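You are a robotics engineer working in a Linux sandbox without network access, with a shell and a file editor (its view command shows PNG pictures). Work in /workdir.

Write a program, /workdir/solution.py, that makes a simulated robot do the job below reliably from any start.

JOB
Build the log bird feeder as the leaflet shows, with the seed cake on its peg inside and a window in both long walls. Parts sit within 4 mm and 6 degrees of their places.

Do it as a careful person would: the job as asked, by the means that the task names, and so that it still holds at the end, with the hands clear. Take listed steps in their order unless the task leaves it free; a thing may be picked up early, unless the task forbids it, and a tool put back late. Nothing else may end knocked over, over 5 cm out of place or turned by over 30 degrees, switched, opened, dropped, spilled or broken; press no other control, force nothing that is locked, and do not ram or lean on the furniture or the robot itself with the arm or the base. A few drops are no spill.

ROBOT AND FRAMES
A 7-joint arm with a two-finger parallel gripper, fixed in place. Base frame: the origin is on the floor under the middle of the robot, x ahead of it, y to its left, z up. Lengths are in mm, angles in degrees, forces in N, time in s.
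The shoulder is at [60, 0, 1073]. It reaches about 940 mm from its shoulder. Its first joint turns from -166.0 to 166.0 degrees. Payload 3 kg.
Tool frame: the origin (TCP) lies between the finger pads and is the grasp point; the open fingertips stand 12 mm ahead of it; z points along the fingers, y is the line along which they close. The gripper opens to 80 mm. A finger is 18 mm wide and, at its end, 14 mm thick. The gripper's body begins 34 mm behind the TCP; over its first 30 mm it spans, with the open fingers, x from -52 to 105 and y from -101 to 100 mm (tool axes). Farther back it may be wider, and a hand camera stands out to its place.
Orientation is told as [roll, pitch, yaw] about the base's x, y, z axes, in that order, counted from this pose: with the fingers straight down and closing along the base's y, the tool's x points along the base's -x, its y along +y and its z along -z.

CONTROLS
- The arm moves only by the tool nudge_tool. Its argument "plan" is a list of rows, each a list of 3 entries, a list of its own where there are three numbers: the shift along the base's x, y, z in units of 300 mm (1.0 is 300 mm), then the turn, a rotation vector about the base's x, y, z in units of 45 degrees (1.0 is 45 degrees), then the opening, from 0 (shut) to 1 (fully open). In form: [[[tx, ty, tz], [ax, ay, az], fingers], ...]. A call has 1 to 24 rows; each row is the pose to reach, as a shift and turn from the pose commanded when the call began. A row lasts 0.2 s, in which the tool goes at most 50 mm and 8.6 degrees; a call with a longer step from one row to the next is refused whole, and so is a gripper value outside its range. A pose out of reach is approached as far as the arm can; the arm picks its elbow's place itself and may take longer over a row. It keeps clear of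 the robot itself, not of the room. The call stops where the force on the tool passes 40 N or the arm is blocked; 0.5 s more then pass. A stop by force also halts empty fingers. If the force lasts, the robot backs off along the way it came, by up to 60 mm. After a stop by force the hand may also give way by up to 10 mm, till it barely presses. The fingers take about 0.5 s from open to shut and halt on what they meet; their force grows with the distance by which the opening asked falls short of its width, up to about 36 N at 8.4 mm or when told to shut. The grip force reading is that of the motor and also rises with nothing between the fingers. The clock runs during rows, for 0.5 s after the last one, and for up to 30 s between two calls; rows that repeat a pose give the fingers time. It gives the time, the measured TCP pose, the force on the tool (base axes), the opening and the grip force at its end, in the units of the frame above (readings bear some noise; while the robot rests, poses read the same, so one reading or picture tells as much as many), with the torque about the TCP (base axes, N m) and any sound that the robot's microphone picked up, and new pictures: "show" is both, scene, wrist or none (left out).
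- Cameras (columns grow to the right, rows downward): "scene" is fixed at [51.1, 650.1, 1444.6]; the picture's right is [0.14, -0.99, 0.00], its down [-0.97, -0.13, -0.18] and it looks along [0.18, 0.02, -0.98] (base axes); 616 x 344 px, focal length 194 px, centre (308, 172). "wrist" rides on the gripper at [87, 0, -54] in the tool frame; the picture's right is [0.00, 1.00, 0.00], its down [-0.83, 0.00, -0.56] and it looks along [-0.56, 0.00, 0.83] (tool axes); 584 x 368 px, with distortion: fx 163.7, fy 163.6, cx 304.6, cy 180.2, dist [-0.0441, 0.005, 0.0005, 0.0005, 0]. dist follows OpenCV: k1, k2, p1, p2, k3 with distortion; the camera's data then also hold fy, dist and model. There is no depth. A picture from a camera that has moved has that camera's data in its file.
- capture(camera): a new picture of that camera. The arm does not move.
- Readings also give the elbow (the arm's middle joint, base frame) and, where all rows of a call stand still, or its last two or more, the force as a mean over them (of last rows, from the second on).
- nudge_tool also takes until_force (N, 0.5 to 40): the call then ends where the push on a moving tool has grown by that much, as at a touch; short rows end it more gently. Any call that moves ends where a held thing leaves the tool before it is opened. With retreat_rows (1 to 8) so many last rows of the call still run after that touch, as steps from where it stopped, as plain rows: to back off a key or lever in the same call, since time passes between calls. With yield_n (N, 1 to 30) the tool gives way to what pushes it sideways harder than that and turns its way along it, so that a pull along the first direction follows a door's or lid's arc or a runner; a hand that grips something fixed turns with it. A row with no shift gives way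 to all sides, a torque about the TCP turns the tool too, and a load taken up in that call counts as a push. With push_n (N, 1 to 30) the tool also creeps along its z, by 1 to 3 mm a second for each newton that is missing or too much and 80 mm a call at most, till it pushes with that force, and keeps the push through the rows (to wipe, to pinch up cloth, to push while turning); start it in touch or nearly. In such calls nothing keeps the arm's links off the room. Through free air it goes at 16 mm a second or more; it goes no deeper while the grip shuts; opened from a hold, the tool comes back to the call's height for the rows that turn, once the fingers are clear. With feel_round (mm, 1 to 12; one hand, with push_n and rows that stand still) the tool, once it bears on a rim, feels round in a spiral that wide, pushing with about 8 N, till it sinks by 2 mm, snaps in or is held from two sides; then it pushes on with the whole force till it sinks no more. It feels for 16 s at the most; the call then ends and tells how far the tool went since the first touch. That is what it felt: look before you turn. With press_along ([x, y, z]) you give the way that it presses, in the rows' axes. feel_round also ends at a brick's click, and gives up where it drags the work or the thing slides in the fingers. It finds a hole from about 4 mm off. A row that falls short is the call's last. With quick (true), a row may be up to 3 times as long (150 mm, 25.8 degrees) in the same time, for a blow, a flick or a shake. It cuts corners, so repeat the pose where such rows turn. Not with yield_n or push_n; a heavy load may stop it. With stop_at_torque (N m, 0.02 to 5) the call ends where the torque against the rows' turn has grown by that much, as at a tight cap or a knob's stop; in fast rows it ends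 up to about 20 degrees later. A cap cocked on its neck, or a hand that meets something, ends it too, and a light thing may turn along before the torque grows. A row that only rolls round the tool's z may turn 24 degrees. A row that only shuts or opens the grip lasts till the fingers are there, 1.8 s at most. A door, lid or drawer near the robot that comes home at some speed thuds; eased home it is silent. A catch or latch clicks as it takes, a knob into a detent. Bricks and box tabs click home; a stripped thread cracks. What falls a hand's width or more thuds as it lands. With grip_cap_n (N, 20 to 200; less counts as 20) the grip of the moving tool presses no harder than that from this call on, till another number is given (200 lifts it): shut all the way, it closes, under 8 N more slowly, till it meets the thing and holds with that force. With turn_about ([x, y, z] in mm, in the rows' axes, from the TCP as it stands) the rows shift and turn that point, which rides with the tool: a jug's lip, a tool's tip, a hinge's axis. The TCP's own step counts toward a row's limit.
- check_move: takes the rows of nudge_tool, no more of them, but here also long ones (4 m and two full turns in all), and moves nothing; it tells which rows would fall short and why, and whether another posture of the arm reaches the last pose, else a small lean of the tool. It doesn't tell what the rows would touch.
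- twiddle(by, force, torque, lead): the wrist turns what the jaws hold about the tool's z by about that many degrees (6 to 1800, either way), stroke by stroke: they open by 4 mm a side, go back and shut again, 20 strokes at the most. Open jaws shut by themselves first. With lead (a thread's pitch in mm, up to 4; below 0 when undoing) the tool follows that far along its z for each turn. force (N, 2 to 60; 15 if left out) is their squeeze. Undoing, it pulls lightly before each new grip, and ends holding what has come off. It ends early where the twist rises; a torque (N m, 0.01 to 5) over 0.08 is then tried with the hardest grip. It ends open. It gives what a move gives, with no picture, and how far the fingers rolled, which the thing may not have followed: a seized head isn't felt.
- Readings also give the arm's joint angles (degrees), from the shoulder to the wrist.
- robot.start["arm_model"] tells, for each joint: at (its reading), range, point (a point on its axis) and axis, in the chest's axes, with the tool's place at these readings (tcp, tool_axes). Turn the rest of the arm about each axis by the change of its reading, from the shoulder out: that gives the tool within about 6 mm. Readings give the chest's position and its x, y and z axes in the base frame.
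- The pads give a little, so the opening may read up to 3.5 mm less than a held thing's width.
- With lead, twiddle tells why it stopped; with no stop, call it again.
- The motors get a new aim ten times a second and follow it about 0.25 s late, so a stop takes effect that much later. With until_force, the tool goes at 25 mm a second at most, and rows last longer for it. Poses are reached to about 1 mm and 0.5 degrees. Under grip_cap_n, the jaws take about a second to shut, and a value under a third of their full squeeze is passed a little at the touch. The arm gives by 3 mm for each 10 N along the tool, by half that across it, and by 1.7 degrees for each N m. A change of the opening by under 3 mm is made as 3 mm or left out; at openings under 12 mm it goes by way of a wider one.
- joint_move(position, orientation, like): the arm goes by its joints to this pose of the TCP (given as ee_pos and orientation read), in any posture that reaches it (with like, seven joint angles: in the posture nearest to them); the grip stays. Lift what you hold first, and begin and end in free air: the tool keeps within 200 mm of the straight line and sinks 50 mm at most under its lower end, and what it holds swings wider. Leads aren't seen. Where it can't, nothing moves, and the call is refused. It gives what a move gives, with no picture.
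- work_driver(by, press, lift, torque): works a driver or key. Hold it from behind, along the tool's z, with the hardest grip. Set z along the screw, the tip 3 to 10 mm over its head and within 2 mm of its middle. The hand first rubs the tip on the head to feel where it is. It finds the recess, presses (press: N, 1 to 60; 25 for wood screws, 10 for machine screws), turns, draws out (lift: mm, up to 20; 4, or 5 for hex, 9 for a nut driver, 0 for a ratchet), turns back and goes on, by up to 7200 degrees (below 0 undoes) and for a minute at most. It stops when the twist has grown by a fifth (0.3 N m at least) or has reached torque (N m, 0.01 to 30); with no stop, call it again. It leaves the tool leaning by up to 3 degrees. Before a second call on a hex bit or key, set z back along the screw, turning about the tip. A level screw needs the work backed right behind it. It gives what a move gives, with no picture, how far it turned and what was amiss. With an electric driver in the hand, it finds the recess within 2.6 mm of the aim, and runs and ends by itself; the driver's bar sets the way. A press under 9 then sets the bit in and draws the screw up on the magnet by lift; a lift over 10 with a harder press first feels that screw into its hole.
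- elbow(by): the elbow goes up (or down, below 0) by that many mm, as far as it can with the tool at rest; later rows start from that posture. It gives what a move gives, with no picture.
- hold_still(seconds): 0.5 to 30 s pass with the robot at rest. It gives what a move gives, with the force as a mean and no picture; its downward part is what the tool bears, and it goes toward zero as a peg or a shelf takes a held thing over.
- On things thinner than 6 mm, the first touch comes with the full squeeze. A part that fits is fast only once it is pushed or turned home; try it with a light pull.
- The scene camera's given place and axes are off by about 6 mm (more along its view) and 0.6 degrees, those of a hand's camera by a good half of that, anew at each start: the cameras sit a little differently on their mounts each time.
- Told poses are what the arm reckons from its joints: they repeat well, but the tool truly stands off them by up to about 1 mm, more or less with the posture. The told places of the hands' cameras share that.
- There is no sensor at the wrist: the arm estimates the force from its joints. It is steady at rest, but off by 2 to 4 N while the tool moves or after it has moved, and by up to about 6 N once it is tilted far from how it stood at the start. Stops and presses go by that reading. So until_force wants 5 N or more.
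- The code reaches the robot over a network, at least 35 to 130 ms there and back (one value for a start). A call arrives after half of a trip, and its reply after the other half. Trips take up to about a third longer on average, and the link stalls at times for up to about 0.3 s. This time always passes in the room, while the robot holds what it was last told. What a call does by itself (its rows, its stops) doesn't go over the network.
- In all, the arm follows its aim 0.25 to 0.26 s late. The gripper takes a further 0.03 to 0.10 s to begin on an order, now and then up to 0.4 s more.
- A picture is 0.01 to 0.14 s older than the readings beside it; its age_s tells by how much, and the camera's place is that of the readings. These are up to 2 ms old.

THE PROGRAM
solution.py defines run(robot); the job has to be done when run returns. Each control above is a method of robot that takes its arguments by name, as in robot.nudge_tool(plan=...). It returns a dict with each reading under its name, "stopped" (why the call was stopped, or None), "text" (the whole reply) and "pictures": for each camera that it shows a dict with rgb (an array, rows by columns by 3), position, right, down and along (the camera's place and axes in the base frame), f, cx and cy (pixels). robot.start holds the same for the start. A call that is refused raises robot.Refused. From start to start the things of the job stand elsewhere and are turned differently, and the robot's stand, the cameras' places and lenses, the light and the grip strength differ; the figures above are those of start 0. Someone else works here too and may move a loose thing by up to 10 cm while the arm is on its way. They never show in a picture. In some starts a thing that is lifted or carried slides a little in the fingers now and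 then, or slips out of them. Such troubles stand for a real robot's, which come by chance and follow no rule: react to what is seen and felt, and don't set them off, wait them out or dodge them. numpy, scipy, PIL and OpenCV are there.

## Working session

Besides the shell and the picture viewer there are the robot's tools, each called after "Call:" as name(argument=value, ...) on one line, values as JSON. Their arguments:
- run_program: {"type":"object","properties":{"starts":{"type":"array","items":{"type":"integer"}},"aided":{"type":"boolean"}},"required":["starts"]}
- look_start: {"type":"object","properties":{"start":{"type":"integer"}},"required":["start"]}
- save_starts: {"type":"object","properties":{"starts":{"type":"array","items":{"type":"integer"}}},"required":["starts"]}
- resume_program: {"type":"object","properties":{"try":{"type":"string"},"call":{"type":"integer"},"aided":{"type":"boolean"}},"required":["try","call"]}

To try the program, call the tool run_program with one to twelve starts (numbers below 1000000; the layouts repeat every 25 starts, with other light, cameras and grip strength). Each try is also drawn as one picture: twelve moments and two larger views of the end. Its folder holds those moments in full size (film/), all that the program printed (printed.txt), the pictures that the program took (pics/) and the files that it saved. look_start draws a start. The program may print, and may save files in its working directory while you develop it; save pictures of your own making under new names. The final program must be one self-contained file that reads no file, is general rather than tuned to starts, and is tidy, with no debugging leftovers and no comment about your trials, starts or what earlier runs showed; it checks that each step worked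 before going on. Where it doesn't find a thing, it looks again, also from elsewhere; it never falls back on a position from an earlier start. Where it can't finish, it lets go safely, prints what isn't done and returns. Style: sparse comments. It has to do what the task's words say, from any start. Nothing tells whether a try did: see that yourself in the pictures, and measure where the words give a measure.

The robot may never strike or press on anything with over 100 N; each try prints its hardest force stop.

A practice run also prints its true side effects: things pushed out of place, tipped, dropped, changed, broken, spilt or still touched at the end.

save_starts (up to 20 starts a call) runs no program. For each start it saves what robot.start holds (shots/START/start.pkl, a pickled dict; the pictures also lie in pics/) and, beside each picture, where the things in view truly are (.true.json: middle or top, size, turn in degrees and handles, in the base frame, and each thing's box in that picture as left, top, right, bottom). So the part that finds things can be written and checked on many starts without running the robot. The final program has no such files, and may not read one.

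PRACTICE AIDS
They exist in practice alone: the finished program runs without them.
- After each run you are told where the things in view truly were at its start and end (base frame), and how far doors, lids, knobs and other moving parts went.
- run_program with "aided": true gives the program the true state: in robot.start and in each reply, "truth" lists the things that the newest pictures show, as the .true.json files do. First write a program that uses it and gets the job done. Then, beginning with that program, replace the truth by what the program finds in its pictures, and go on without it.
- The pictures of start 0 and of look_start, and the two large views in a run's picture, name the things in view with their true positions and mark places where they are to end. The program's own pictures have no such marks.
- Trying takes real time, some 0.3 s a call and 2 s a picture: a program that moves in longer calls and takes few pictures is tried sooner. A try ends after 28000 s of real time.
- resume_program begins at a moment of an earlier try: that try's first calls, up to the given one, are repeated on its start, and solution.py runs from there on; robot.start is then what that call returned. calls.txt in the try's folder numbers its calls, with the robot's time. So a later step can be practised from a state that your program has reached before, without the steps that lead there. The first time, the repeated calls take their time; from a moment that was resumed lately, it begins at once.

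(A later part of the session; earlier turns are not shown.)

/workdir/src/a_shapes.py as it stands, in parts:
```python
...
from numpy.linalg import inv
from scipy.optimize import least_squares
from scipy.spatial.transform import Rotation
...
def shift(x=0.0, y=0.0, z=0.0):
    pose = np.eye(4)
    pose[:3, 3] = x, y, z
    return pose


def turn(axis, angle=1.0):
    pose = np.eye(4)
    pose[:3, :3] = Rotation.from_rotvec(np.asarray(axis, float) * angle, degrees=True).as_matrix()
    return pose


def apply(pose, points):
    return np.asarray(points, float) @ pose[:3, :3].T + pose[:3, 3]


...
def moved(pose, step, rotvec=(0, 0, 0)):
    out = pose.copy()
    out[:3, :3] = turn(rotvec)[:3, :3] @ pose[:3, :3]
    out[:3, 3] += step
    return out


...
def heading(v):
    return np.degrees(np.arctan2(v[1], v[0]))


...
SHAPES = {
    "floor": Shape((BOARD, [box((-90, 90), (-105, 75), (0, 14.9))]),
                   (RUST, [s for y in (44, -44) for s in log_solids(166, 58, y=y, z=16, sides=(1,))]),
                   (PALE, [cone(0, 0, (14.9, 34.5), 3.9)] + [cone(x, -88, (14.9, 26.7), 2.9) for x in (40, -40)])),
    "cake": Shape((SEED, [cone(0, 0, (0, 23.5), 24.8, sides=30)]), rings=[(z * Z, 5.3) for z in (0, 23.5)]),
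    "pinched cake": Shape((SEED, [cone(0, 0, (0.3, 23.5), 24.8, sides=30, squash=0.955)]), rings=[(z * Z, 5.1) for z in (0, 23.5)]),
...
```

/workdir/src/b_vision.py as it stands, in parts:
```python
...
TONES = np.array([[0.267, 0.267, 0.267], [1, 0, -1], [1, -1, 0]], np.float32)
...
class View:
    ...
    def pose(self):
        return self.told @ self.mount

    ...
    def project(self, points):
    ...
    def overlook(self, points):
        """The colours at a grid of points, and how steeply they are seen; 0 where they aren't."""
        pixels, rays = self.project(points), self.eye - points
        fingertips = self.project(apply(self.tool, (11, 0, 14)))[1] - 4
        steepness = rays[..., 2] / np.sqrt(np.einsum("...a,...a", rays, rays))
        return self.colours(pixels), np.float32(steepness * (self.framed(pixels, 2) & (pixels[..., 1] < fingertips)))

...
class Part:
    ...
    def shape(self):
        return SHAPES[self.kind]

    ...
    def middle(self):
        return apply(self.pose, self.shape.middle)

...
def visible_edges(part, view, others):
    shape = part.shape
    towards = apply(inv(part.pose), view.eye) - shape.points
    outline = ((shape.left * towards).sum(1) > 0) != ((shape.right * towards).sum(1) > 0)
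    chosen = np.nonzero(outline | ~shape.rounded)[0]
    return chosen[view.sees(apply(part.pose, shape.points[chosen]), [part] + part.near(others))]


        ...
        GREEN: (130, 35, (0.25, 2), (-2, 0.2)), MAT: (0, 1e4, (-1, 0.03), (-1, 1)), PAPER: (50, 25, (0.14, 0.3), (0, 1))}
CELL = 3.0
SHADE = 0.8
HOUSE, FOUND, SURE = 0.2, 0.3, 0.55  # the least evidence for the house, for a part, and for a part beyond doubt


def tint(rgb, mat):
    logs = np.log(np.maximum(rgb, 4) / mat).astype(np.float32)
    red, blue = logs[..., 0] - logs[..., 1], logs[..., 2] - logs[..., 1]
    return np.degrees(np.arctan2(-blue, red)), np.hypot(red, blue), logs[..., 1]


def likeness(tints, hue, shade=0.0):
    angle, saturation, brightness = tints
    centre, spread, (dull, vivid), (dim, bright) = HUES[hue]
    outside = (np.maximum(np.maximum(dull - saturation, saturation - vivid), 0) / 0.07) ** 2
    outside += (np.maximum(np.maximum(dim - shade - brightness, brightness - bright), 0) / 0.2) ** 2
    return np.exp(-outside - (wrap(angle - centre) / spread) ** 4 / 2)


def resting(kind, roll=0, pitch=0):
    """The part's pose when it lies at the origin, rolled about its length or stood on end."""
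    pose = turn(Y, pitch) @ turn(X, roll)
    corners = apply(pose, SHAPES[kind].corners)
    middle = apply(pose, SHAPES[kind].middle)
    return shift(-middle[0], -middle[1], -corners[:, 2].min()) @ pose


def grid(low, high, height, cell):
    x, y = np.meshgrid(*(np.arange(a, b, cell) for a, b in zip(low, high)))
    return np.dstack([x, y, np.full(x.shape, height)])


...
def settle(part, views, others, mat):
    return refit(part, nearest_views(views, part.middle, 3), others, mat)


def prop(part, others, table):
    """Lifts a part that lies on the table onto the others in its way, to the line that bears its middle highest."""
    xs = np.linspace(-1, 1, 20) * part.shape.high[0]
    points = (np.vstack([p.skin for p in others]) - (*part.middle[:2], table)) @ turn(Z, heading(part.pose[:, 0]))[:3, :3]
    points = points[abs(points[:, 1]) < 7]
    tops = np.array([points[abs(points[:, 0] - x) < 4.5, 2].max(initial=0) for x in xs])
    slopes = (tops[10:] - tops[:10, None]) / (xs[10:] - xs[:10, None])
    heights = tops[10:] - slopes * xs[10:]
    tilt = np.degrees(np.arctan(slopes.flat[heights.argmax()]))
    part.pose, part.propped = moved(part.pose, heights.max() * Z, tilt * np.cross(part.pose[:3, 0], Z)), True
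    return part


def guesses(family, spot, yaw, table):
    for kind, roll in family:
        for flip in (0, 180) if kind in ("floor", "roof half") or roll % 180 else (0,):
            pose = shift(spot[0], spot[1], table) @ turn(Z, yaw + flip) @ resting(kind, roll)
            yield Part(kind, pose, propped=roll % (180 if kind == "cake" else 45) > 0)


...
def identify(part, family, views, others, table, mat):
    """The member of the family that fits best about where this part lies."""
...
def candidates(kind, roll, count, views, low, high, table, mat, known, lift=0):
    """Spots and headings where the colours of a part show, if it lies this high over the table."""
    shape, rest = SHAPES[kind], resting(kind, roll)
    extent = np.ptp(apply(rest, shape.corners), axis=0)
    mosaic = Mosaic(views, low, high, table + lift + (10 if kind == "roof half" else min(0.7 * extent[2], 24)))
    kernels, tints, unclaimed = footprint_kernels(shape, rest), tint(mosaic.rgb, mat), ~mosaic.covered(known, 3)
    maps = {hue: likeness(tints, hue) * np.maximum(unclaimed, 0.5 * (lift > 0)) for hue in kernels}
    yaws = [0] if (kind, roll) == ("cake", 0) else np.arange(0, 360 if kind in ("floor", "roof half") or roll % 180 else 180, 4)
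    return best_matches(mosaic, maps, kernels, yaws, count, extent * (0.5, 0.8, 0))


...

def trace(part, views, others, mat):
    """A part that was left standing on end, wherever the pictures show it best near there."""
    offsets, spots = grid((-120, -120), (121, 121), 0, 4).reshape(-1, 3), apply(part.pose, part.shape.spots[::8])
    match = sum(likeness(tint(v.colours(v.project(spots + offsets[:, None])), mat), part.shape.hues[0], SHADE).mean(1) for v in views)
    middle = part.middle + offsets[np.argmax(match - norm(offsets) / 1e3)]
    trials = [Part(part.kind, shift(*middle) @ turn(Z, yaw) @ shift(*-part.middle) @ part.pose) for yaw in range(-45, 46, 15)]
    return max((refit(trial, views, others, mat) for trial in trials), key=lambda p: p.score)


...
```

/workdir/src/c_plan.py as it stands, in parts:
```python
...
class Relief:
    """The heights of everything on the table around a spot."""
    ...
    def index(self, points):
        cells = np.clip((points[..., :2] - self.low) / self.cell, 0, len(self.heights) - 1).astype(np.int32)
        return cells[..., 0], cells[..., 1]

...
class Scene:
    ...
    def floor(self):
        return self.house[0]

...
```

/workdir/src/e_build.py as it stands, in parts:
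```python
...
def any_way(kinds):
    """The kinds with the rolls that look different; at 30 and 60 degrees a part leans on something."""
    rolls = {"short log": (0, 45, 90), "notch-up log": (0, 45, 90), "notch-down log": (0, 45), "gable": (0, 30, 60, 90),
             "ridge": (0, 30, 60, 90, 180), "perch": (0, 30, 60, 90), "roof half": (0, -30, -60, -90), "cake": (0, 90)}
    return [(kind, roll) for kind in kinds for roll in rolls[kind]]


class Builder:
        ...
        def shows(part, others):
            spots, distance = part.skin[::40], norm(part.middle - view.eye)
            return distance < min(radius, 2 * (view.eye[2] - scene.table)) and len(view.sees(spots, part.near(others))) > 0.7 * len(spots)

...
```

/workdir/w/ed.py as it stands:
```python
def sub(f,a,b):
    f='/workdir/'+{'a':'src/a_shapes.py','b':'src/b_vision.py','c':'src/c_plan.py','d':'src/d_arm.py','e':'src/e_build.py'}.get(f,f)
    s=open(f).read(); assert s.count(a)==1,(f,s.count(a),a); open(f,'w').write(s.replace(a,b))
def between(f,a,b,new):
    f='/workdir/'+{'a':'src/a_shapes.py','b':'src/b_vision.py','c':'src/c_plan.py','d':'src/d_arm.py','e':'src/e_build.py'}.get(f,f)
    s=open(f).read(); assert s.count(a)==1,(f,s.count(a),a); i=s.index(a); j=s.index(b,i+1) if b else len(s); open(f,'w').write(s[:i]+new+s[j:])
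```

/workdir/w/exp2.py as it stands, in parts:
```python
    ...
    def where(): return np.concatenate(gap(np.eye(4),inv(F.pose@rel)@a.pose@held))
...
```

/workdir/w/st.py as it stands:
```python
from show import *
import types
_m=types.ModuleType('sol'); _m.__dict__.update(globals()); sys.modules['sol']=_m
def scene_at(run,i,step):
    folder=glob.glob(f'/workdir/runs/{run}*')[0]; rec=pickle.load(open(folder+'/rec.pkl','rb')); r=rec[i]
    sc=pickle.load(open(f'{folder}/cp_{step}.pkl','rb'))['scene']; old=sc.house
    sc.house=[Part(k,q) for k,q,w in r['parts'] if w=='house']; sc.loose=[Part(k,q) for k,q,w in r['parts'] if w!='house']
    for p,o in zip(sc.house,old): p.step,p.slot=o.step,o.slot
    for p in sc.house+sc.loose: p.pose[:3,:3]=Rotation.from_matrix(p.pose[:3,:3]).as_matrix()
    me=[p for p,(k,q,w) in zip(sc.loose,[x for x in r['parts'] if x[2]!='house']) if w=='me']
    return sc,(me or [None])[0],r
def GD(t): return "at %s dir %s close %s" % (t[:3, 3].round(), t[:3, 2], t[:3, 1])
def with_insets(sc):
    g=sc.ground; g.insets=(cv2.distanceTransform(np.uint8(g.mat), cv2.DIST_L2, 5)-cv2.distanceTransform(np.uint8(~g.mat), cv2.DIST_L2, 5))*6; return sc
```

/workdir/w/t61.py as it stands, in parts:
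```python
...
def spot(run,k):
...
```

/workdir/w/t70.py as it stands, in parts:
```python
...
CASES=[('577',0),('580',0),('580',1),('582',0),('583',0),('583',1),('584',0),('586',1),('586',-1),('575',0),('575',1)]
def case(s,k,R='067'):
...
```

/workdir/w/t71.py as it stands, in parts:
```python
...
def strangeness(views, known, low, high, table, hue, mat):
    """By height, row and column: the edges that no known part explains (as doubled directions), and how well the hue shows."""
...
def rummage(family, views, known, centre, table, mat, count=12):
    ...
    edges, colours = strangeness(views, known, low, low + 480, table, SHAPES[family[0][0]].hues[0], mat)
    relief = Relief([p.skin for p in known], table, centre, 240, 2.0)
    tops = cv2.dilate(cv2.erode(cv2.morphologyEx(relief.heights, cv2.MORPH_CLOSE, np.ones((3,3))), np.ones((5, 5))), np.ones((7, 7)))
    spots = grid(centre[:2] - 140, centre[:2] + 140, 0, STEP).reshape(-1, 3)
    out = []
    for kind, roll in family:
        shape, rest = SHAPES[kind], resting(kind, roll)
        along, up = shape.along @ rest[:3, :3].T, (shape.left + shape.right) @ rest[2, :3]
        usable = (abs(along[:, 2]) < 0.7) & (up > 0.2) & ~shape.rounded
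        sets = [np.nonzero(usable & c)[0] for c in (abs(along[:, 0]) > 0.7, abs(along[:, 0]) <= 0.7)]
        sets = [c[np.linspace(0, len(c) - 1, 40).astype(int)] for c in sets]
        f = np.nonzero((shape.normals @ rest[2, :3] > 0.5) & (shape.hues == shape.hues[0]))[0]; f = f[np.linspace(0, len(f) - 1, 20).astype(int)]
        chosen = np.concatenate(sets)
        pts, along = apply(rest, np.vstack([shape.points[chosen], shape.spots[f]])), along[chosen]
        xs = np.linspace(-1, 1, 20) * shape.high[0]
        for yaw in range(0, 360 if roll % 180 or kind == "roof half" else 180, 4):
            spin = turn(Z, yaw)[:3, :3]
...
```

```bash
cd /workdir/w; sed -i 's/usable = (abs(along\[:, 2\]) < 0.7) & (up > 0.2) & ~shape.rounded/usable = (abs(along[:, 2]) < 0.7) \& np.where(shape.rounded, abs(up) < 0.5, up > 0.2)/' t71.py; python3 t71.py 0 1 3 4 6 7 8
```

```text
577 0 ['perch'] 9.2 s
   0.319 90 132 [297. 453. 764.] -> [298. 456. 762.] 0.61 [-0.06  1.    0.02]
   0.305 90 128 [297. 453. 764.] -> [297. 456. 762.] 0.61 [-0.06  1.    0.03]
   0.296 90 136 [297. 457. 764.] -> [298. 456. 762.] 0.62 [-0.06  1.    0.02]
   0.200 90 140 [297. 453. 764.] -> [298. 456. 762.] 0.61 [-0.06  1.    0.02]
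   0.199 90 124 [297. 453. 764.] -> [297. 456. 762.] 0.59 [-0.05  1.    0.06]
   0.154 90 308 [297. 453. 764.] -> [296. 454. 763.] 0.29 [ 0.06  0.99 -0.1 ]
   0.150 90 144 [297. 453. 764.] -> [299. 453. 763.] 0.28 [0.03 1.   0.05]
   0.140 60 132 [301. 453. 771.] -> [301. 451. 770.] 0.23 [0.08 0.93 0.36]
   0.138 90 312 [297. 453. 764.] -> [296. 456. 761.] 0.30 [ 0.04  1.   -0.07]
   0.136 90 120 [297. 449. 764.] -> [298. 450. 764.] 0.19 [0.08 1.   0.04]
580 0 ['short log'] 7.2 s
   0.309 45 152 [342. 432. 774.] -> [342. 429. 775.] 0.68 [-0.    0.69  0.73]
   0.279 45 156 [342. 428. 774.] -> [342. 429. 775.] 0.68 [-0.    0.69  0.73]
   0.257 90 336 [338. 424. 774.] -> [339. 425. 772.] 0.34 [-0.04  1.   -0.07]
   0.256 45 160 [342. 428. 775.] -> [342. 429. 775.] 0.68 [-0.    0.69  0.72]
   0.255 45 340 [342. 428. 775.] -> [342. 430. 777.] 0.45 [0.05 0.85 0.53]
   0.254 90 332 [342. 432. 772.] -> [342. 430. 774.] 0.46 [-0.    0.98 -0.19]
   0.246 90 156 [342. 428. 772.] -> [342. 430. 774.] 0.46 [0.01 0.98 0.21]
   0.246 90 340 [338. 424. 774.] -> [340. 425. 772.] 0.26 [-0.03  1.   -0.06]
   0.244 45 332 [342. 432. 774.] -> [342. 429. 778.] 0.44 [0.   0.83 0.55]
   0.243 45 336 [342. 432. 775.] -> [342. 429. 778.] 0.43 [0.   0.82 0.57]
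582 0 ['perch'] 8.7 s
   0.438 0 144 [391. 384. 773.] -> [393. 385. 775.] 0.69 [-0.   -0.01  1.  ]
   0.388 0 140 [391. 384. 773.] -> [393. 385. 775.] 0.69 [-0.   -0.01  1.  ]
   0.367 30 144 [387. 380. 775.] -> [393. 385. 775.] 0.67 [-0.    0.01  1.  ]
   0.318 30 140 [387. 380. 775.] -> [391. 383. 776.] 0.38 [-0.02  0.26  0.97]
   0.289 0 148 [391. 384. 773.] -> [393. 385. 775.] 0.69 [-0.   -0.01  1.  ]
   0.257 30 148 [391. 380. 775.] -> [393. 385. 775.] 0.68 [-0. -0.  1.]
   0.187 0 132 [387. 380. 773.] -> [388. 379. 774.] 0.17 [-0.   -0.01  1.  ]
   0.166 30 336 [391. 384. 775.] -> [392. 383. 775.] 0.14 [0.02 0.46 0.89]
   0.165 30 316 [391. 388. 775.] -> [394. 386. 775.] 0.17 [0.03 0.44 0.9 ]
   0.157 0 136 [387. 384. 773.] -> [390. 381. 774.] 0.18 [-0. -0.  1.]
583 0 ['short log'] 7.3 s
   0.241 45 228 [389. 330. 799.] -> [390. 330. 800.] 0.40 [0.   0.59 0.81]
   0.229 45 224 [389. 330. 799.] -> [388. 332. 798.] 0.40 [-0.01  0.36  0.93]
   0.217 45 44 [389. 330. 799.] -> [390. 331. 799.] 0.36 [0.02 0.9  0.44]
   0.214 45 48 [389. 330. 799.] -> [390. 330. 799.] 0.33 [0.02 0.85 0.52]
   0.181 90 48 [377. 318. 796.] -> [379. 318. 798.] 0.21 [-0.04  1.   -0.06]
   0.174 90 44 [373. 318. 796.] -> [374. 321. 799.] 0.20 [-0.03  1.   -0.07]
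   0.174 45 220 [385. 334. 802.] -> [385. 333. 805.] 0.21 [0.07 0.78 0.62]
   0.171 90 228 [377. 318. 796.] -> [379. 318. 798.] 0.21 [0.04 1.   0.06]
   0.164 90 40 [373. 322. 798.] -> [374. 321. 800.] 0.14 [-0.04  1.   -0.05]
   0.161 90 224 [377. 318. 796.] -> [378. 318. 798.] 0.20 [0.02 1.   0.06]
584 0 ['roof half'] 10.9 s
   0.084 -90 104 [566. 528. 869.] -> [566. 527. 869.] 0.09 [-0.77 -0.64  0.01]
   0.084 -90 28 [631. 601. 833.] -> [628. 601. 835.] 0.06 [-0.52 -0.85  0.01]
   0.074 -90 100 [565. 531. 863.] -> [564. 529. 862.] 0.08 [-0.74 -0.67  0.02]
   0.073 -30 32 [617. 582. 815.] -> [617. 581. 816.] 0.07 [-0.47 -0.45  0.76]
   0.071 -90 32 [630. 599. 833.] -> [630. 601. 830.] 0.07 [-0.5  -0.86  0.01]
   0.069 -90 204 [623. 461. 868.] -> [623. 463. 866.] 0.01 [ 0.77 -0.63 -0.03]
   0.066 -90 208 [619. 460. 873.] -> [617. 462. 872.] 0.01 [ 0.77 -0.63 -0.07]
   0.066 -90 324 [607. 507. 830.] -> [606. 508. 831.] 0.06 [-0.44 -0.9  -0.  ]
   0.065 -90 108 [567. 527. 869.] -> [567. 527. 868.] 0.08 [-0.76 -0.65  0.01]
   0.064 -30 36 [620. 586. 814.] -> [620. 587. 816.] 0.08 [-0.45 -0.46  0.77]
586 1 ['short log'] 7.3 s
   0.098 90 36 [410. 431. 765.] -> [409. 430. 763.] 0.10 [-0.    1.   -0.05]
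   0.091 90 32 [410. 431. 765.] -> [408. 427. 769.] 0.15 [-0.    1.    0.04]
   0.090 90 212 [410. 431. 765.] -> [408. 427. 769.] 0.15 [ 0.    1.   -0.04]
   0.089 90 216 [410. 431. 765.] -> [409. 430. 763.] 0.10 [0.   1.   0.05]
   0.087 45 28 [406. 431. 767.] -> [407. 433. 764.] 0.15 [-0.01  0.73  0.68]
   0.087 90 28 [410. 431. 765.] -> [413. 433. 761.] 0.19 [ 0.    1.   -0.01]
   0.087 90 208 [410. 431. 765.] -> [413. 433. 761.] 0.19 [-0.    1.    0.01]
   0.084 90 300 [466. 391. 789.] -> [464. 390. 790.] 0.27 [-0.05  1.    0.08]
   0.084 90 124 [410. 331. 765.] -> [411. 331. 760.] 0.27 [0.02 1.   0.06]
   0.083 90 40 [410. 431. 765.] -> [416. 435. 755.] 0.25 [ 0.    1.   -0.04]Traceback (most recent call last):
  File "/workdir/w/t71.py", line 65, in <module>
    rows.append(np.hstack([cv2.resize(crop(v,[best],known,sc.floor.middle+20*Z,2,100),(380,380),interpolation=cv2.INTER_AREA) for v in V]))
                           ~~~~~~~~~~^^^^^^^^^^^^^^^^^^^^^^^^^^^^^^^^^^^^^^^^^^^^^^^^^^^^^^^^^^^^^^^^^^^^^^^^^^^^^^^^^^^^^^^^
cv2.error: OpenCV(4.12.0) /io/opencv/modules/imgproc/src/resize.cpp:4208: error: (-215:Assertion failed) !ssize.empty() in function 'resize'
```

```bash
cd /workdir/w; python3 t71.py 4 8 9 10 2
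```

```text
583 0 ['short log'] 7.3 s
   0.241 45 228 [389. 330. 799.] -> [390. 330. 800.] 0.40 [0.   0.59 0.81]
   0.229 45 224 [389. 330. 799.] -> [388. 332. 798.] 0.40 [-0.01  0.36  0.93]
   0.217 45 44 [389. 330. 799.] -> [390. 331. 799.] 0.36 [0.02 0.9  0.44]
   0.214 45 48 [389. 330. 799.] -> [390. 330. 799.] 0.33 [0.02 0.85 0.52]
   0.181 90 48 [377. 318. 796.] -> [379. 318. 798.] 0.21 [-0.04  1.   -0.06]
   0.174 90 44 [373. 318. 796.] -> [374. 321. 799.] 0.20 [-0.03  1.   -0.07]
   0.174 45 220 [385. 334. 802.] -> [385. 333. 805.] 0.21 [0.07 0.78 0.62]
   0.171 90 228 [377. 318. 796.] -> [379. 318. 798.] 0.21 [0.04 1.   0.06]
   0.164 90 40 [373. 322. 798.] -> [374. 321. 800.] 0.14 [-0.04  1.   -0.05]
   0.161 90 224 [377. 318. 796.] -> [378. 318. 798.] 0.20 [0.02 1.   0.06]
586 -1 ['gable'] 10.2 s
   0.084 90 216 [510. 359. 847.] -> [511. 359. 843.] 0.13 [0.12 0.99 0.07]
   0.081 60 216 [498. 351. 853.] -> [498. 351. 849.] 0.13 [0.06 0.85 0.52]
   0.071 90 236 [465. 422. 838.] -> [464. 422. 837.] 0.11 [0.01 1.   0.03]
   0.071 90 36 [469. 406. 838.] -> [469. 406. 836.] 0.14 [-0.05  1.    0.05]
   0.071 90 244 [473. 414. 838.] -> [473. 412. 838.] 0.14 [-0.06  0.99 -0.1 ]
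   0.066 90 240 [469. 418. 838.] -> [470. 418. 841.] 0.10 [0.04 1.   0.03]
   0.065 60 40 [477. 410. 849.] -> [476. 410. 848.] 0.13 [0.03 0.88 0.47]
   0.065 60 256 [481. 406. 849.] -> [481. 407. 849.] 0.16 [0.06 0.93 0.37]
   0.065 60 44 [498. 431. 842.] -> [498. 430. 843.] 0.13 [0.25 0.85 0.46]
   0.064 90 32 [469. 402. 838.] -> [469. 402. 840.] 0.13 [-0.01  1.   -0.06]
575 0 ['short log'] 7.7 s
   0.313 90 304 [483. 485. 774.] -> [487. 485. 774.] 0.56 [-0.35  0.93  0.05]
   0.301 90 300 [483. 485. 773.] -> [487. 486. 774.] 0.30 [-0.33  0.91 -0.25]
   0.295 90 124 [483. 485. 774.] -> [487. 485. 774.] 0.56 [ 0.35  0.93 -0.05]
   0.279 90 120 [483. 485. 773.] -> [487. 486. 774.] 0.30 [0.33 0.91 0.25]
   0.254 90 308 [483. 485. 774.] -> [486. 485. 774.] 0.33 [-0.35  0.93 -0.05]
   0.232 90 128 [483. 485. 774.] -> [486. 485. 774.] 0.33 [0.35 0.93 0.05]
   0.220 45 304 [483. 484. 777.] -> [487. 486. 775.] 0.34 [-0.34  0.76  0.55]
   0.219 90 296 [483. 485. 773.] -> [487. 486. 773.] 0.36 [-0.34  0.84 -0.43]
   0.211 90 312 [479. 481. 774.] -> [481. 483. 772.] 0.17 [-0.29  0.96  0.  ]
   0.207 45 308 [484. 484. 777.] -> [486. 486. 773.] 0.16 [-0.35  0.65  0.67]
575 1 ['short log'] 7.3 s
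   0.323 90 84 [482. 556. 764.] -> [480. 555. 765.] 0.71 [-0.22  0.96 -0.17]
   0.303 90 264 [482. 556. 764.] -> [480. 555. 765.] 0.71 [0.22 0.96 0.17]
   0.267 90 88 [482. 552. 764.] -> [480. 555. 765.] 0.71 [-0.22  0.96 -0.17]
   0.253 90 268 [482. 552. 764.] -> [480. 555. 765.] 0.71 [0.22 0.96 0.17]
   0.251 90 80 [482. 556. 764.] -> [480. 555. 765.] 0.71 [-0.22  0.96 -0.17]
   0.236 90 260 [482. 556. 764.] -> [480. 555. 765.] 0.71 [0.22 0.96 0.17]
   0.214 45 84 [478. 549. 768.] -> [479. 548. 768.] 0.23 [-0.19  0.58  0.79]
   0.203 45 264 [482. 553. 767.] -> [481. 553. 767.] 0.42 [0.24 0.68 0.69]
   0.199 45 88 [482. 553. 767.] -> [480. 555. 765.] 0.43 [-0.2   0.9   0.39]
   0.187 45 268 [482. 549. 768.] -> [480. 548. 767.] 0.27 [0.17 0.71 0.68]
580 1 ['short log'] 7.1 s
   0.242 90 296 [359. 438. 782.] -> [358. 437. 785.] 0.67 [-0.16  0.97 -0.18]
   0.233 90 116 [359. 438. 782.] -> [358. 437. 785.] 0.67 [0.16 0.97 0.18]
   0.211 90 292 [359. 438. 783.] -> [358. 437. 785.] 0.66 [-0.16  0.97 -0.18]
   0.200 90 112 [359. 438. 783.] -> [358. 437. 785.] 0.66 [0.16 0.97 0.18]
   0.178 90 300 [359. 438. 781.] -> [358. 437. 785.] 0.66 [-0.16  0.97 -0.18]
   0.175 45 120 [359. 437. 784.] -> [358. 437. 785.] 0.31 [0.16 0.82 0.56]
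   0.172 90 120 [359. 438. 781.] -> [358. 437. 785.] 0.66 [0.16 0.97 0.18]
   0.155 45 124 [359. 438. 783.] -> [358. 438. 785.] 0.26 [0.14 0.78 0.62]
   0.149 90 108 [354. 435. 784.] -> [357. 436. 784.] 0.31 [0.18 0.95 0.25]
   0.148 90 288 [354. 435. 784.] -> [357. 436. 784.] 0.31 [-0.18  0.95 -0.25]
```

View /tmp/a.png

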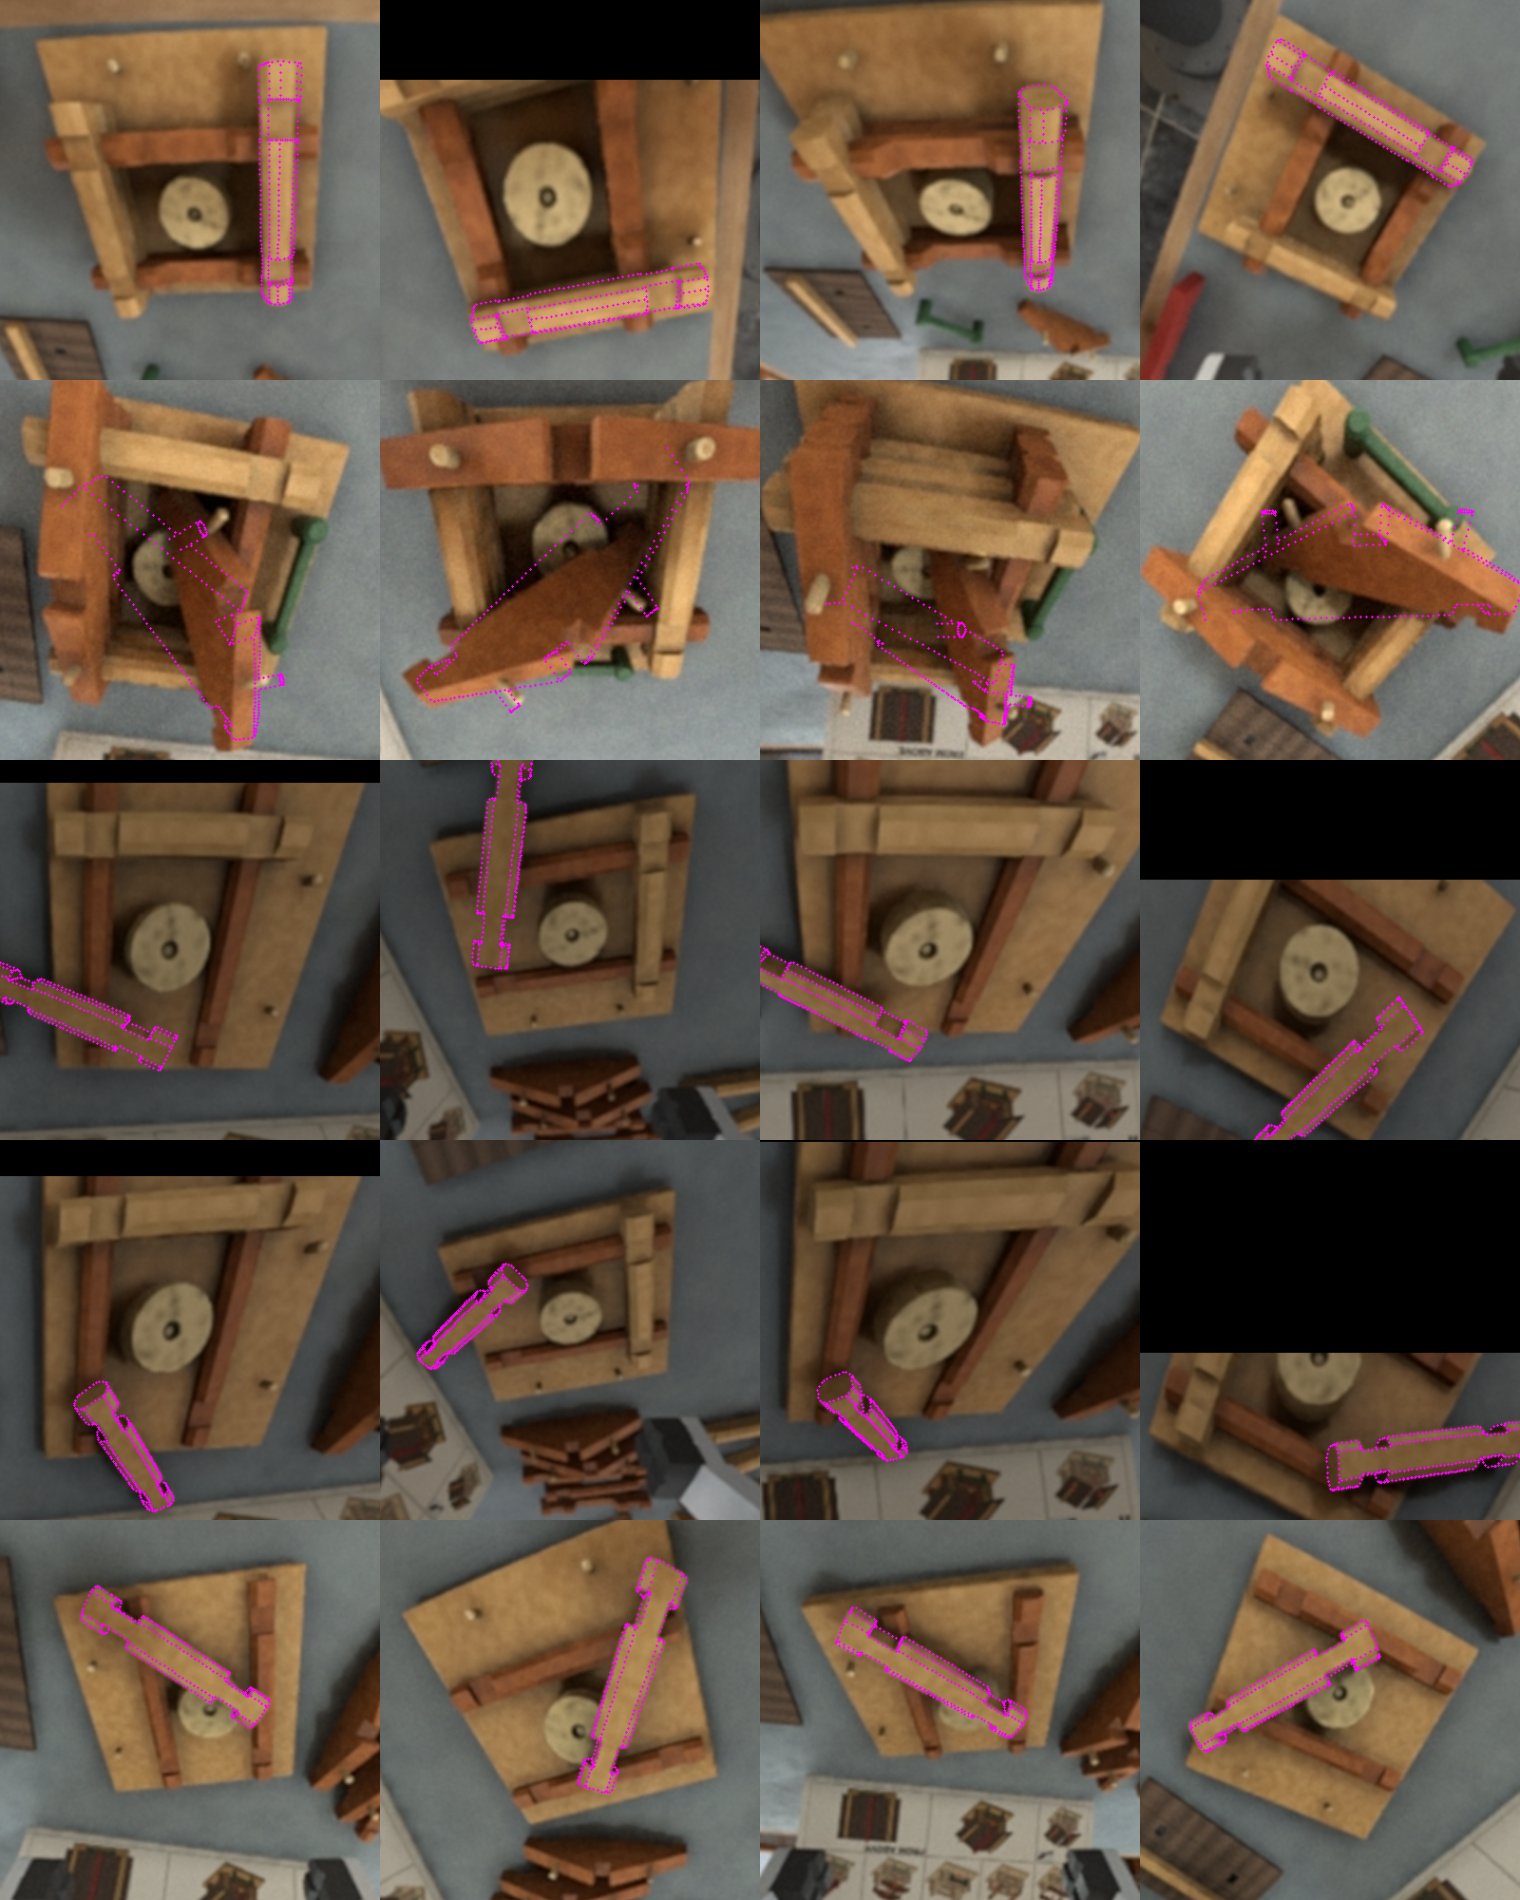

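```bash
cd /workdir; cp -r src bak/src_ctx16a; cat w/ed.py; cat w/sp.py; cat w/t63.py
```

```text
def sub(f,a,b):
    f='/workdir/'+{'a':'src/a_shapes.py','b':'src/b_vision.py','c':'src/c_plan.py','d':'src/d_arm.py','e':'src/e_build.py'}.get(f,f)
    s=open(f).read(); assert s.count(a)==1,(f,s.count(a),a); open(f,'w').write(s.replace(a,b))
def between(f,a,b,new):
    f='/workdir/'+{'a':'src/a_shapes.py','b':'src/b_vision.py','c':'src/c_plan.py','d':'src/d_arm.py','e':'src/e_build.py'}.get(f,f)
    s=open(f).read(); assert s.count(a)==1,(f,s.count(a),a); i=s.index(a); j=s.index(b,i+1) if b else len(s); open(f,'w').write(s[:i]+new+s[j:])
from st import *
def spot(run,n):
    folder=glob.glob(f'/workdir/runs/{run}*')[0]; d=pickle.load(open(f'{folder}/spot_{n}.pkl','rb'))
    start,replies=pickle.load(open(folder+'/replies.pkl','rb')); caps=[o['pictures']['wrist'] for n,k,o in replies if n=='capture']
    pics=sorted(glob.glob(folder+'/pics/*_wrist.png'),key=lambda f:int(os.path.basename(f).split('_')[0]))[-len(caps):]
    views=[View({**caps[i-1],'rgb':cv2.imread(pics[i-1])[:,:,::-1].copy()},t,w,d['mount']) for i,t,w in d['views']]
    return with_insets(d['scene']),d['mat'],views,d['args']
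if __name__=='__main__':
    sc,mat,views,args=spot(sys.argv[1],sys.argv[2]); print(args)
    crop=tuple(map(int,os.environ.get('C','20,280,150,450').split(',')))
    sheet([overlay(v,[],2,crop) for v in views[:4]],2,'a.png')
from sp import *
import sp,st
G=distinct.__globals__; new=G['overlap']
old=lambda a,b,d: new(a,b,0)
B=Builder.__new__(Builder); B.stood=[]
files=sorted(f for pat in sys.argv[1:] for f in glob.glob(f'/workdir/runs/{pat}*/spot_*.pkl'))
for f in files:
    run,n=f.split('/')[3],f.split('_')[-1][:-4]
    try: sc,mat,views,args=spot(run,n)
    except Exception as e: print(run,n,'skip',repr(e)[:60]); continue
    if args[1]>1000: continue
    B.scene,B.mat=sc,mat
    hit=[]
    def spy(a,b,d):
        r=new(a,b,d)
        if d and not r and new(a,b,0): hit.append(1)
        return r
    G['overlap']=spy; b=B.spot_missing(views,*args)
    D=lambda r:[(p.kind,p.middle.round(),round(p.score,2)) for p in r]
    if hit:
        G['overlap']=old; a=B.spot_missing(views,*args)
        print(run,n,len(views),'OLD',D(a),'NEW',D(b),flush=True)
    else: print(run,n,'same',flush=True)
```

```bash
cd /workdir/w; cat > e1.py <<'E'
from ed import *
between('b','def prop(part, others, table):','def guesses(','''def bedding(parts, table, centre):
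    """A relief of what could bear a fallen part: without the pegs, and a little widened."""
    relief = Relief([p.skin for p in parts], table, centre, 240, 2.0)
    for change, size in ((cv2.dilate, 3), (cv2.erode, 7), (cv2.dilate, 9)):
        relief.heights = change(relief.heights, np.ones((size, size)))
    return relief


def propping(relief, spots, yaw, half):
    """The height and tilt of a line that lies on the relief with its middle over each spot."""
    xs = np.linspace(-half, half, 20)
    tops = relief.heights[relief.index(spots[:, None] + np.outer(xs, turn(Z, yaw)[:3, 0]))]
    slopes = (tops[:, None, 10:] - tops[:, :10, None]) / (xs[10:] - xs[:10, None])
    heights = (tops[:, None, 10:] - slopes * xs[10:]).reshape(len(spots), -1)
    return heights.max(1), np.degrees(np.arctan(slopes.reshape(heights.shape)[np.arange(len(spots)), heights.argmax(1)]))


def prop(part, others, table):
    """Lifts a part that lies on the table onto the others in its way."""
    [height], [tilt] = propping(bedding(others, table, part.middle), part.middle[None], heading(part.pose[:, 0]), part.shape.high[0])
    part.pose, part.propped = moved(part.pose, (height - table) * Z, tilt * np.cross(part.pose[:3, 0], Z)), True
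    return part


''')
sub('b','''def trace(part''','''def strangeness(views, known, layers, hue, mat):
    """On each layer of points: the edges that no known part explains, as doubled directions, and how well the hue shows."""
    edges, colours = np.zeros(layers.shape[:3], np.complex64), np.zeros(layers.shape[:3], np.float32)
    for view in views:
        strange = np.ones(view.image.shape[:2], np.float32)
        for part in known:
            x, y = np.int32(view.project(apply(part.pose, part.shape.points[visible_edges(part, view, known)])) + 0.5).T
            strange[y - NEIGHBOURS[:, :1], x - NEIGHBOURS[:, 1:]] = 0
        for k, points in enumerate(layers):
            rgb, steepness = view.overlook(points)
            tones = np.log(rgb + 10) @ TONES.T
            doubled = ((cv2.Sobel(tones, -1, 1, 0) - 1j * cv2.Sobel(tones, -1, 0, 1)) ** 2).sum(-1)
            weight = cv2.remap(strange, np.float32(view.project(points)), None, cv2.INTER_LINEAR) * (steepness > 0.4)
            edges[k] += gaussian_filter(weight * doubled / (abs(doubled) + 0.09), 0.8)
            colours[k] += likeness(tint(rgb, mat), hue, SHADE)
    return edges / len(views), colours / len(views)


def landmarks(shape, rest, count=30):
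    """As many points each on the lengthwise edges, cross edges and faces that show from above, and the edges' directions."""
    along, up = shape.along @ rest[:3, :3].T, (shape.left + shape.right) @ rest[2, :3]
    shown, lengthways = (abs(along[:, 2]) < 0.7) & np.where(shape.rounded, abs(up) < 0.5, up > 0.2), abs(along[:, 0]) > 0.7
    groups = shown & lengthways, shown & ~lengthways, (shape.normals @ rest[2, :3] > 0.5) & (shape.hues == shape.hues[0])
    long, cross, faces = (np.nonzero(group)[0][np.linspace(0, group.sum() - 1, count, dtype=int)] for group in groups)
    return apply(rest, [shape.points[long], shape.points[cross], shape.spots[faces]]), along[[long, cross]]


def rummage(family, views, known, centre, table, mat):
    """The likeliest poses of a part that lies on the known ones round the centre."""
    relief, options = bedding(known, table, centre), []
    layers = np.float32([grid(relief.low + 1, relief.low + 480, table + rise, 2.0).swapaxes(0, 1) for rise in range(0, 180, 4)])
    edges, colours = strangeness(views, known, layers, SHAPES[family[0][0]].hues[0], mat)
    spots = grid(centre[:2] - 140, centre[:2] + 140, 0, 4).reshape(-1, 3)
    for kind, roll in family:
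        rest = resting(kind, roll)
        marks, along = landmarks(SHAPES[kind], rest)
        for yaw, share in itertools.product(range(0, 360 if lopsided(kind, roll) else 180, 4), SHARES):
            heights, tilts = propping(relief, spots, yaw, share * SHAPES[kind].high[0])
            raised = (heights > table + 3) & (abs(tilts) >= 100 * (1 - share))
            if raised.any():
                places, spin = (spots + np.outer(heights, Z))[raised], turn(Z, yaw)[:3, :3]
                axes = spin @ Rotation.from_rotvec(np.outer(-tilts[raised], Y), degrees=True).as_matrix()
                points = np.float32(marks @ axes.swapaxes(1, 2)[:, None] + places[:, None, None])
                cells = np.clip(np.int32((points[..., 2] - table + 2) / 4), 0, len(layers) - 1), *relief.index(points)
                long, cross = (edges[cells][:, :2] * (along @ spin.T @ (1, -1j, 0)) ** 2).real.mean(-1).T
                scores = np.sqrt(long.clip(0) * (cross + 0.05).clip(0)) * colours[cells][:, 2].mean(-1)
                best = scores.argmax()
                options.append((scores[best], kind, shift(*places[best]) @ turn(Z, yaw) @ turn(Y, -tilts[raised][best]) @ rest))
    return [Part(kind, pose, propped=True) for _, kind, pose in sorted(options, key=lambda option: -option[0])[:8]]


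def trace(part''')
sub('b','''def guesses(family, spot, yaw, table):
    for kind, roll in family:
        for flip in (0, 180) if kind in ("floor", "roof half") or roll % 180 else (0,):''','''def lopsided(kind, roll):
    return kind in ("floor", "roof half") or roll % 180 != 0


def guesses(family, spot, yaw, table):
    for kind, roll in family:
        for flip in (0, 180) if lopsided(kind, roll) else (0,):''')
sub('b','''np.arange(0, 360 if kind in ("floor", "roof half") or roll % 180 else 180, 4)''','''np.arange(0, 360 if lopsided(kind, roll) else 180, 4)''')
sub('b','''CELL = 3.0
''','''CELL = 3.0
SHARES = (1, 0.7)
NEIGHBOURS = np.array(list(itertools.product((-1, 0, 1), repeat=2)))
''')
sub('a','''from scipy.optimize''','''from scipy.ndimage import gaussian_filter
from scipy.optimize''')
E
python3 e1.py; cat > t72.py <<'E'
from t70 import *
from t61 import rummage
if __name__=='__main__':
    rows=[]
    for s,k in [CASES[int(a)] for a in sys.argv[1:]]:
        st,V,sc,known,kinds=case(s,k); t=time.time()
        c=rummage(any_way(kinds),V,known,sc.floor.middle,sc.table,st['mat']); t1=time.time()-t
        print(s,k,kinds,'%.1f s'%t1)
        for p in c:
            m0=p.middle; r0=p.pose[2,:3]; settle(p,V,known,st['mat']); print('   ',m0.round(),r0,'->',p.middle.round(),'%.2f'%p.score,p.pose[2,:3])
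        best=max(c,key=lambda p:p.score); t=time.time()
        b=identify(best,any_way(kinds),V,known,sc.table,st['mat']); print('   identify',b.middle.round(),'%.2f'%b.score,b.pose[2,:3],'%.1f s'%(time.time()-t))
E
python3 t72.py 0 1 3 4 8
```

```text
577 0 ['perch'] 12.8 s
    [297. 457. 764.] [-0.  1.  0.] -> [298. 456. 762.] 0.63 [-0.06  1.    0.02]
    [297. 457. 764.] [-0.  1.  0.] -> [298. 456. 762.] 0.61 [-0.06  1.    0.03]
    [297. 457. 764.] [-0.  1.  0.] -> [298. 456. 762.] 0.63 [-0.06  1.    0.01]
    [297. 457. 764.] [-0.  1.  0.] -> [298. 456. 762.] 0.54 [-0.05  0.99  0.09]
    [297. 453. 764.] [-0.  1.  0.] -> [297. 456. 762.] 0.60 [-0.06  1.    0.03]
    [297. 449. 764.] [0. 1. 0.] -> [298. 450. 763.] 0.17 [-0.07  1.   -0.05]
    [301. 453. 771.] [-0.    0.87  0.5 ] -> [301. 451. 772.] 0.18 [0.05 0.9  0.43]
    [297. 453. 764.] [0. 1. 0.] -> [296. 455. 762.] 0.30 [ 0.04  1.   -0.05]
   identify [298. 456. 762.] 0.64 [-0.06  1.    0.02] 0.3 s
580 0 ['short log'] 9.0 s
    [342. 428. 774.] [0.   0.71 0.71] -> [342. 429. 775.] 0.68 [-0.    0.69  0.72]
    [342. 428. 776.] [-0.  1.  0.] -> [342. 428. 776.] 0.24 [-0.01  1.    0.06]
    [342. 428. 774.] [0.   0.71 0.71] -> [342. 429. 775.] 0.68 [-0.    0.69  0.73]
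    [342. 432. 775.] [0.03 1.   0.  ] -> [342. 430. 777.] 0.31 [ 0.02  0.98 -0.19]
    [342. 432. 773.] [-0.03  1.    0.  ] -> [342. 430. 776.] 0.28 [-0.05  1.   -0.07]
    [342. 432. 774.] [0.05 1.   0.  ] -> [343. 430. 774.] 0.24 [ 0.04  1.   -0.05]
    [342. 428. 779.] [-0.    0.71  0.71] -> [342. 429. 777.] 0.27 [0.03 0.74 0.67]
    [342. 428. 776.] [0. 1. 0.] -> [342. 428. 776.] 0.24 [ 0.01  1.   -0.06]
   identify [342. 429. 775.] 0.68 [-0.    0.69  0.72] 0.2 s
582 0 ['perch'] 12.3 s
    [391. 384. 773.] [-0.  0.  1.] -> [393. 385. 775.] 0.69 [-0.   -0.01  1.  ]
    [391. 384. 773.] [-0.  0.  1.] -> [393. 385. 775.] 0.69 [-0.   -0.01  1.  ]
    [387. 380. 775.] [0.   0.5  0.87] -> [390. 382. 776.] 0.27 [-0.01  0.34  0.94]
    [387. 380. 775.] [0.   0.5  0.87] -> [389. 380. 775.] 0.22 [0.02 0.45 0.89]
    [391. 384. 773.] [-0.  0.  1.] -> [393. 385. 775.] 0.67 [-0.01 -0.03  1.  ]
    [391. 380. 775.] [-0.    0.5   0.87] -> [392. 383. 776.] 0.37 [-0.02  0.25  0.97]
    [387. 380. 773.] [0. 0. 1.] -> [388. 379. 774.] 0.18 [ 0.   -0.01  1.  ]
    [387. 384. 773.] [0. 0. 1.] -> [389. 382. 775.] 0.17 [-0.02  0.    1.  ]
   identify [393. 385. 775.] 0.68 [-0.  0.  1.] 2.1 s
583 0 ['short log'] 8.8 s
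    [389. 330. 800.] [-0.03  0.71  0.71] -> [389. 331. 798.] 0.26 [-0.01  0.52  0.85]
    [389. 330. 800.] [0.03 0.71 0.71] -> [390. 330. 800.] 0.37 [0.02 0.6  0.8 ]
    [385. 334. 802.] [-0.05  0.71  0.71] -> [386. 333. 803.] 0.25 [-0.05  0.58  0.82]
    [389. 330. 800.] [-0.03  0.71  0.71] -> [390. 330. 801.] 0.31 [-0.02  0.79  0.61]
    [385. 334. 803.] [0.02 0.71 0.71] -> [385. 334. 804.] 0.19 [0.05 0.75 0.66]
    [377. 318. 796.] [0. 1. 0.] -> [378. 318. 798.] 0.18 [-0.    1.    0.05]
    [377. 318. 796.] [0. 1. 0.] -> [378. 318. 797.] 0.16 [0.03 1.   0.01]
    [373. 322. 798.] [-0.03  1.    0.  ] -> [374. 321. 802.] 0.20 [-0.03  0.99 -0.13]
   identify [388. 332. 799.] 0.59 [ 0.01 -0.11  0.99] 0.2 s
586 -1 ['gable'] 14.8 s
    [494. 351. 850.] [0.15 0.99 0.  ] -> [495. 352. 849.] 0.13 [ 0.16  0.99 -0.01]
    [469. 402. 838.] [-0.  1.  0.] -> [469. 403. 835.] 0.10 [-0.    1.    0.04]
    [532. 462. 839.] [-0.51  0.74  0.43] -> [530. 464. 839.] 0.08 [-0.51  0.76  0.39]
    [485. 414. 837.] [0.02 1.   0.  ] -> [484. 413. 837.] 0.12 [0.08 1.   0.05]
    [538. 482. 828.] [-0.66  0.65  0.38] -> [539. 484. 825.] 0.04 [-0.66  0.66  0.37]
    [531. 462. 839.] [-0.48  0.76  0.44] -> [530. 462. 840.] 0.07 [-0.48  0.77  0.43]
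    [550. 498. 806.] [-0.65  0.66  0.38] -> [551. 500. 803.] 0.03 [-0.64  0.68  0.37]
    [499. 352. 863.] [0.33 0.94 0.  ] -> [501. 352. 861.] 0.09 [0.36 0.93 0.02]
   identify [496. 351. 849.] 0.13 [0.04 0.87 0.49] 3.3 s
```

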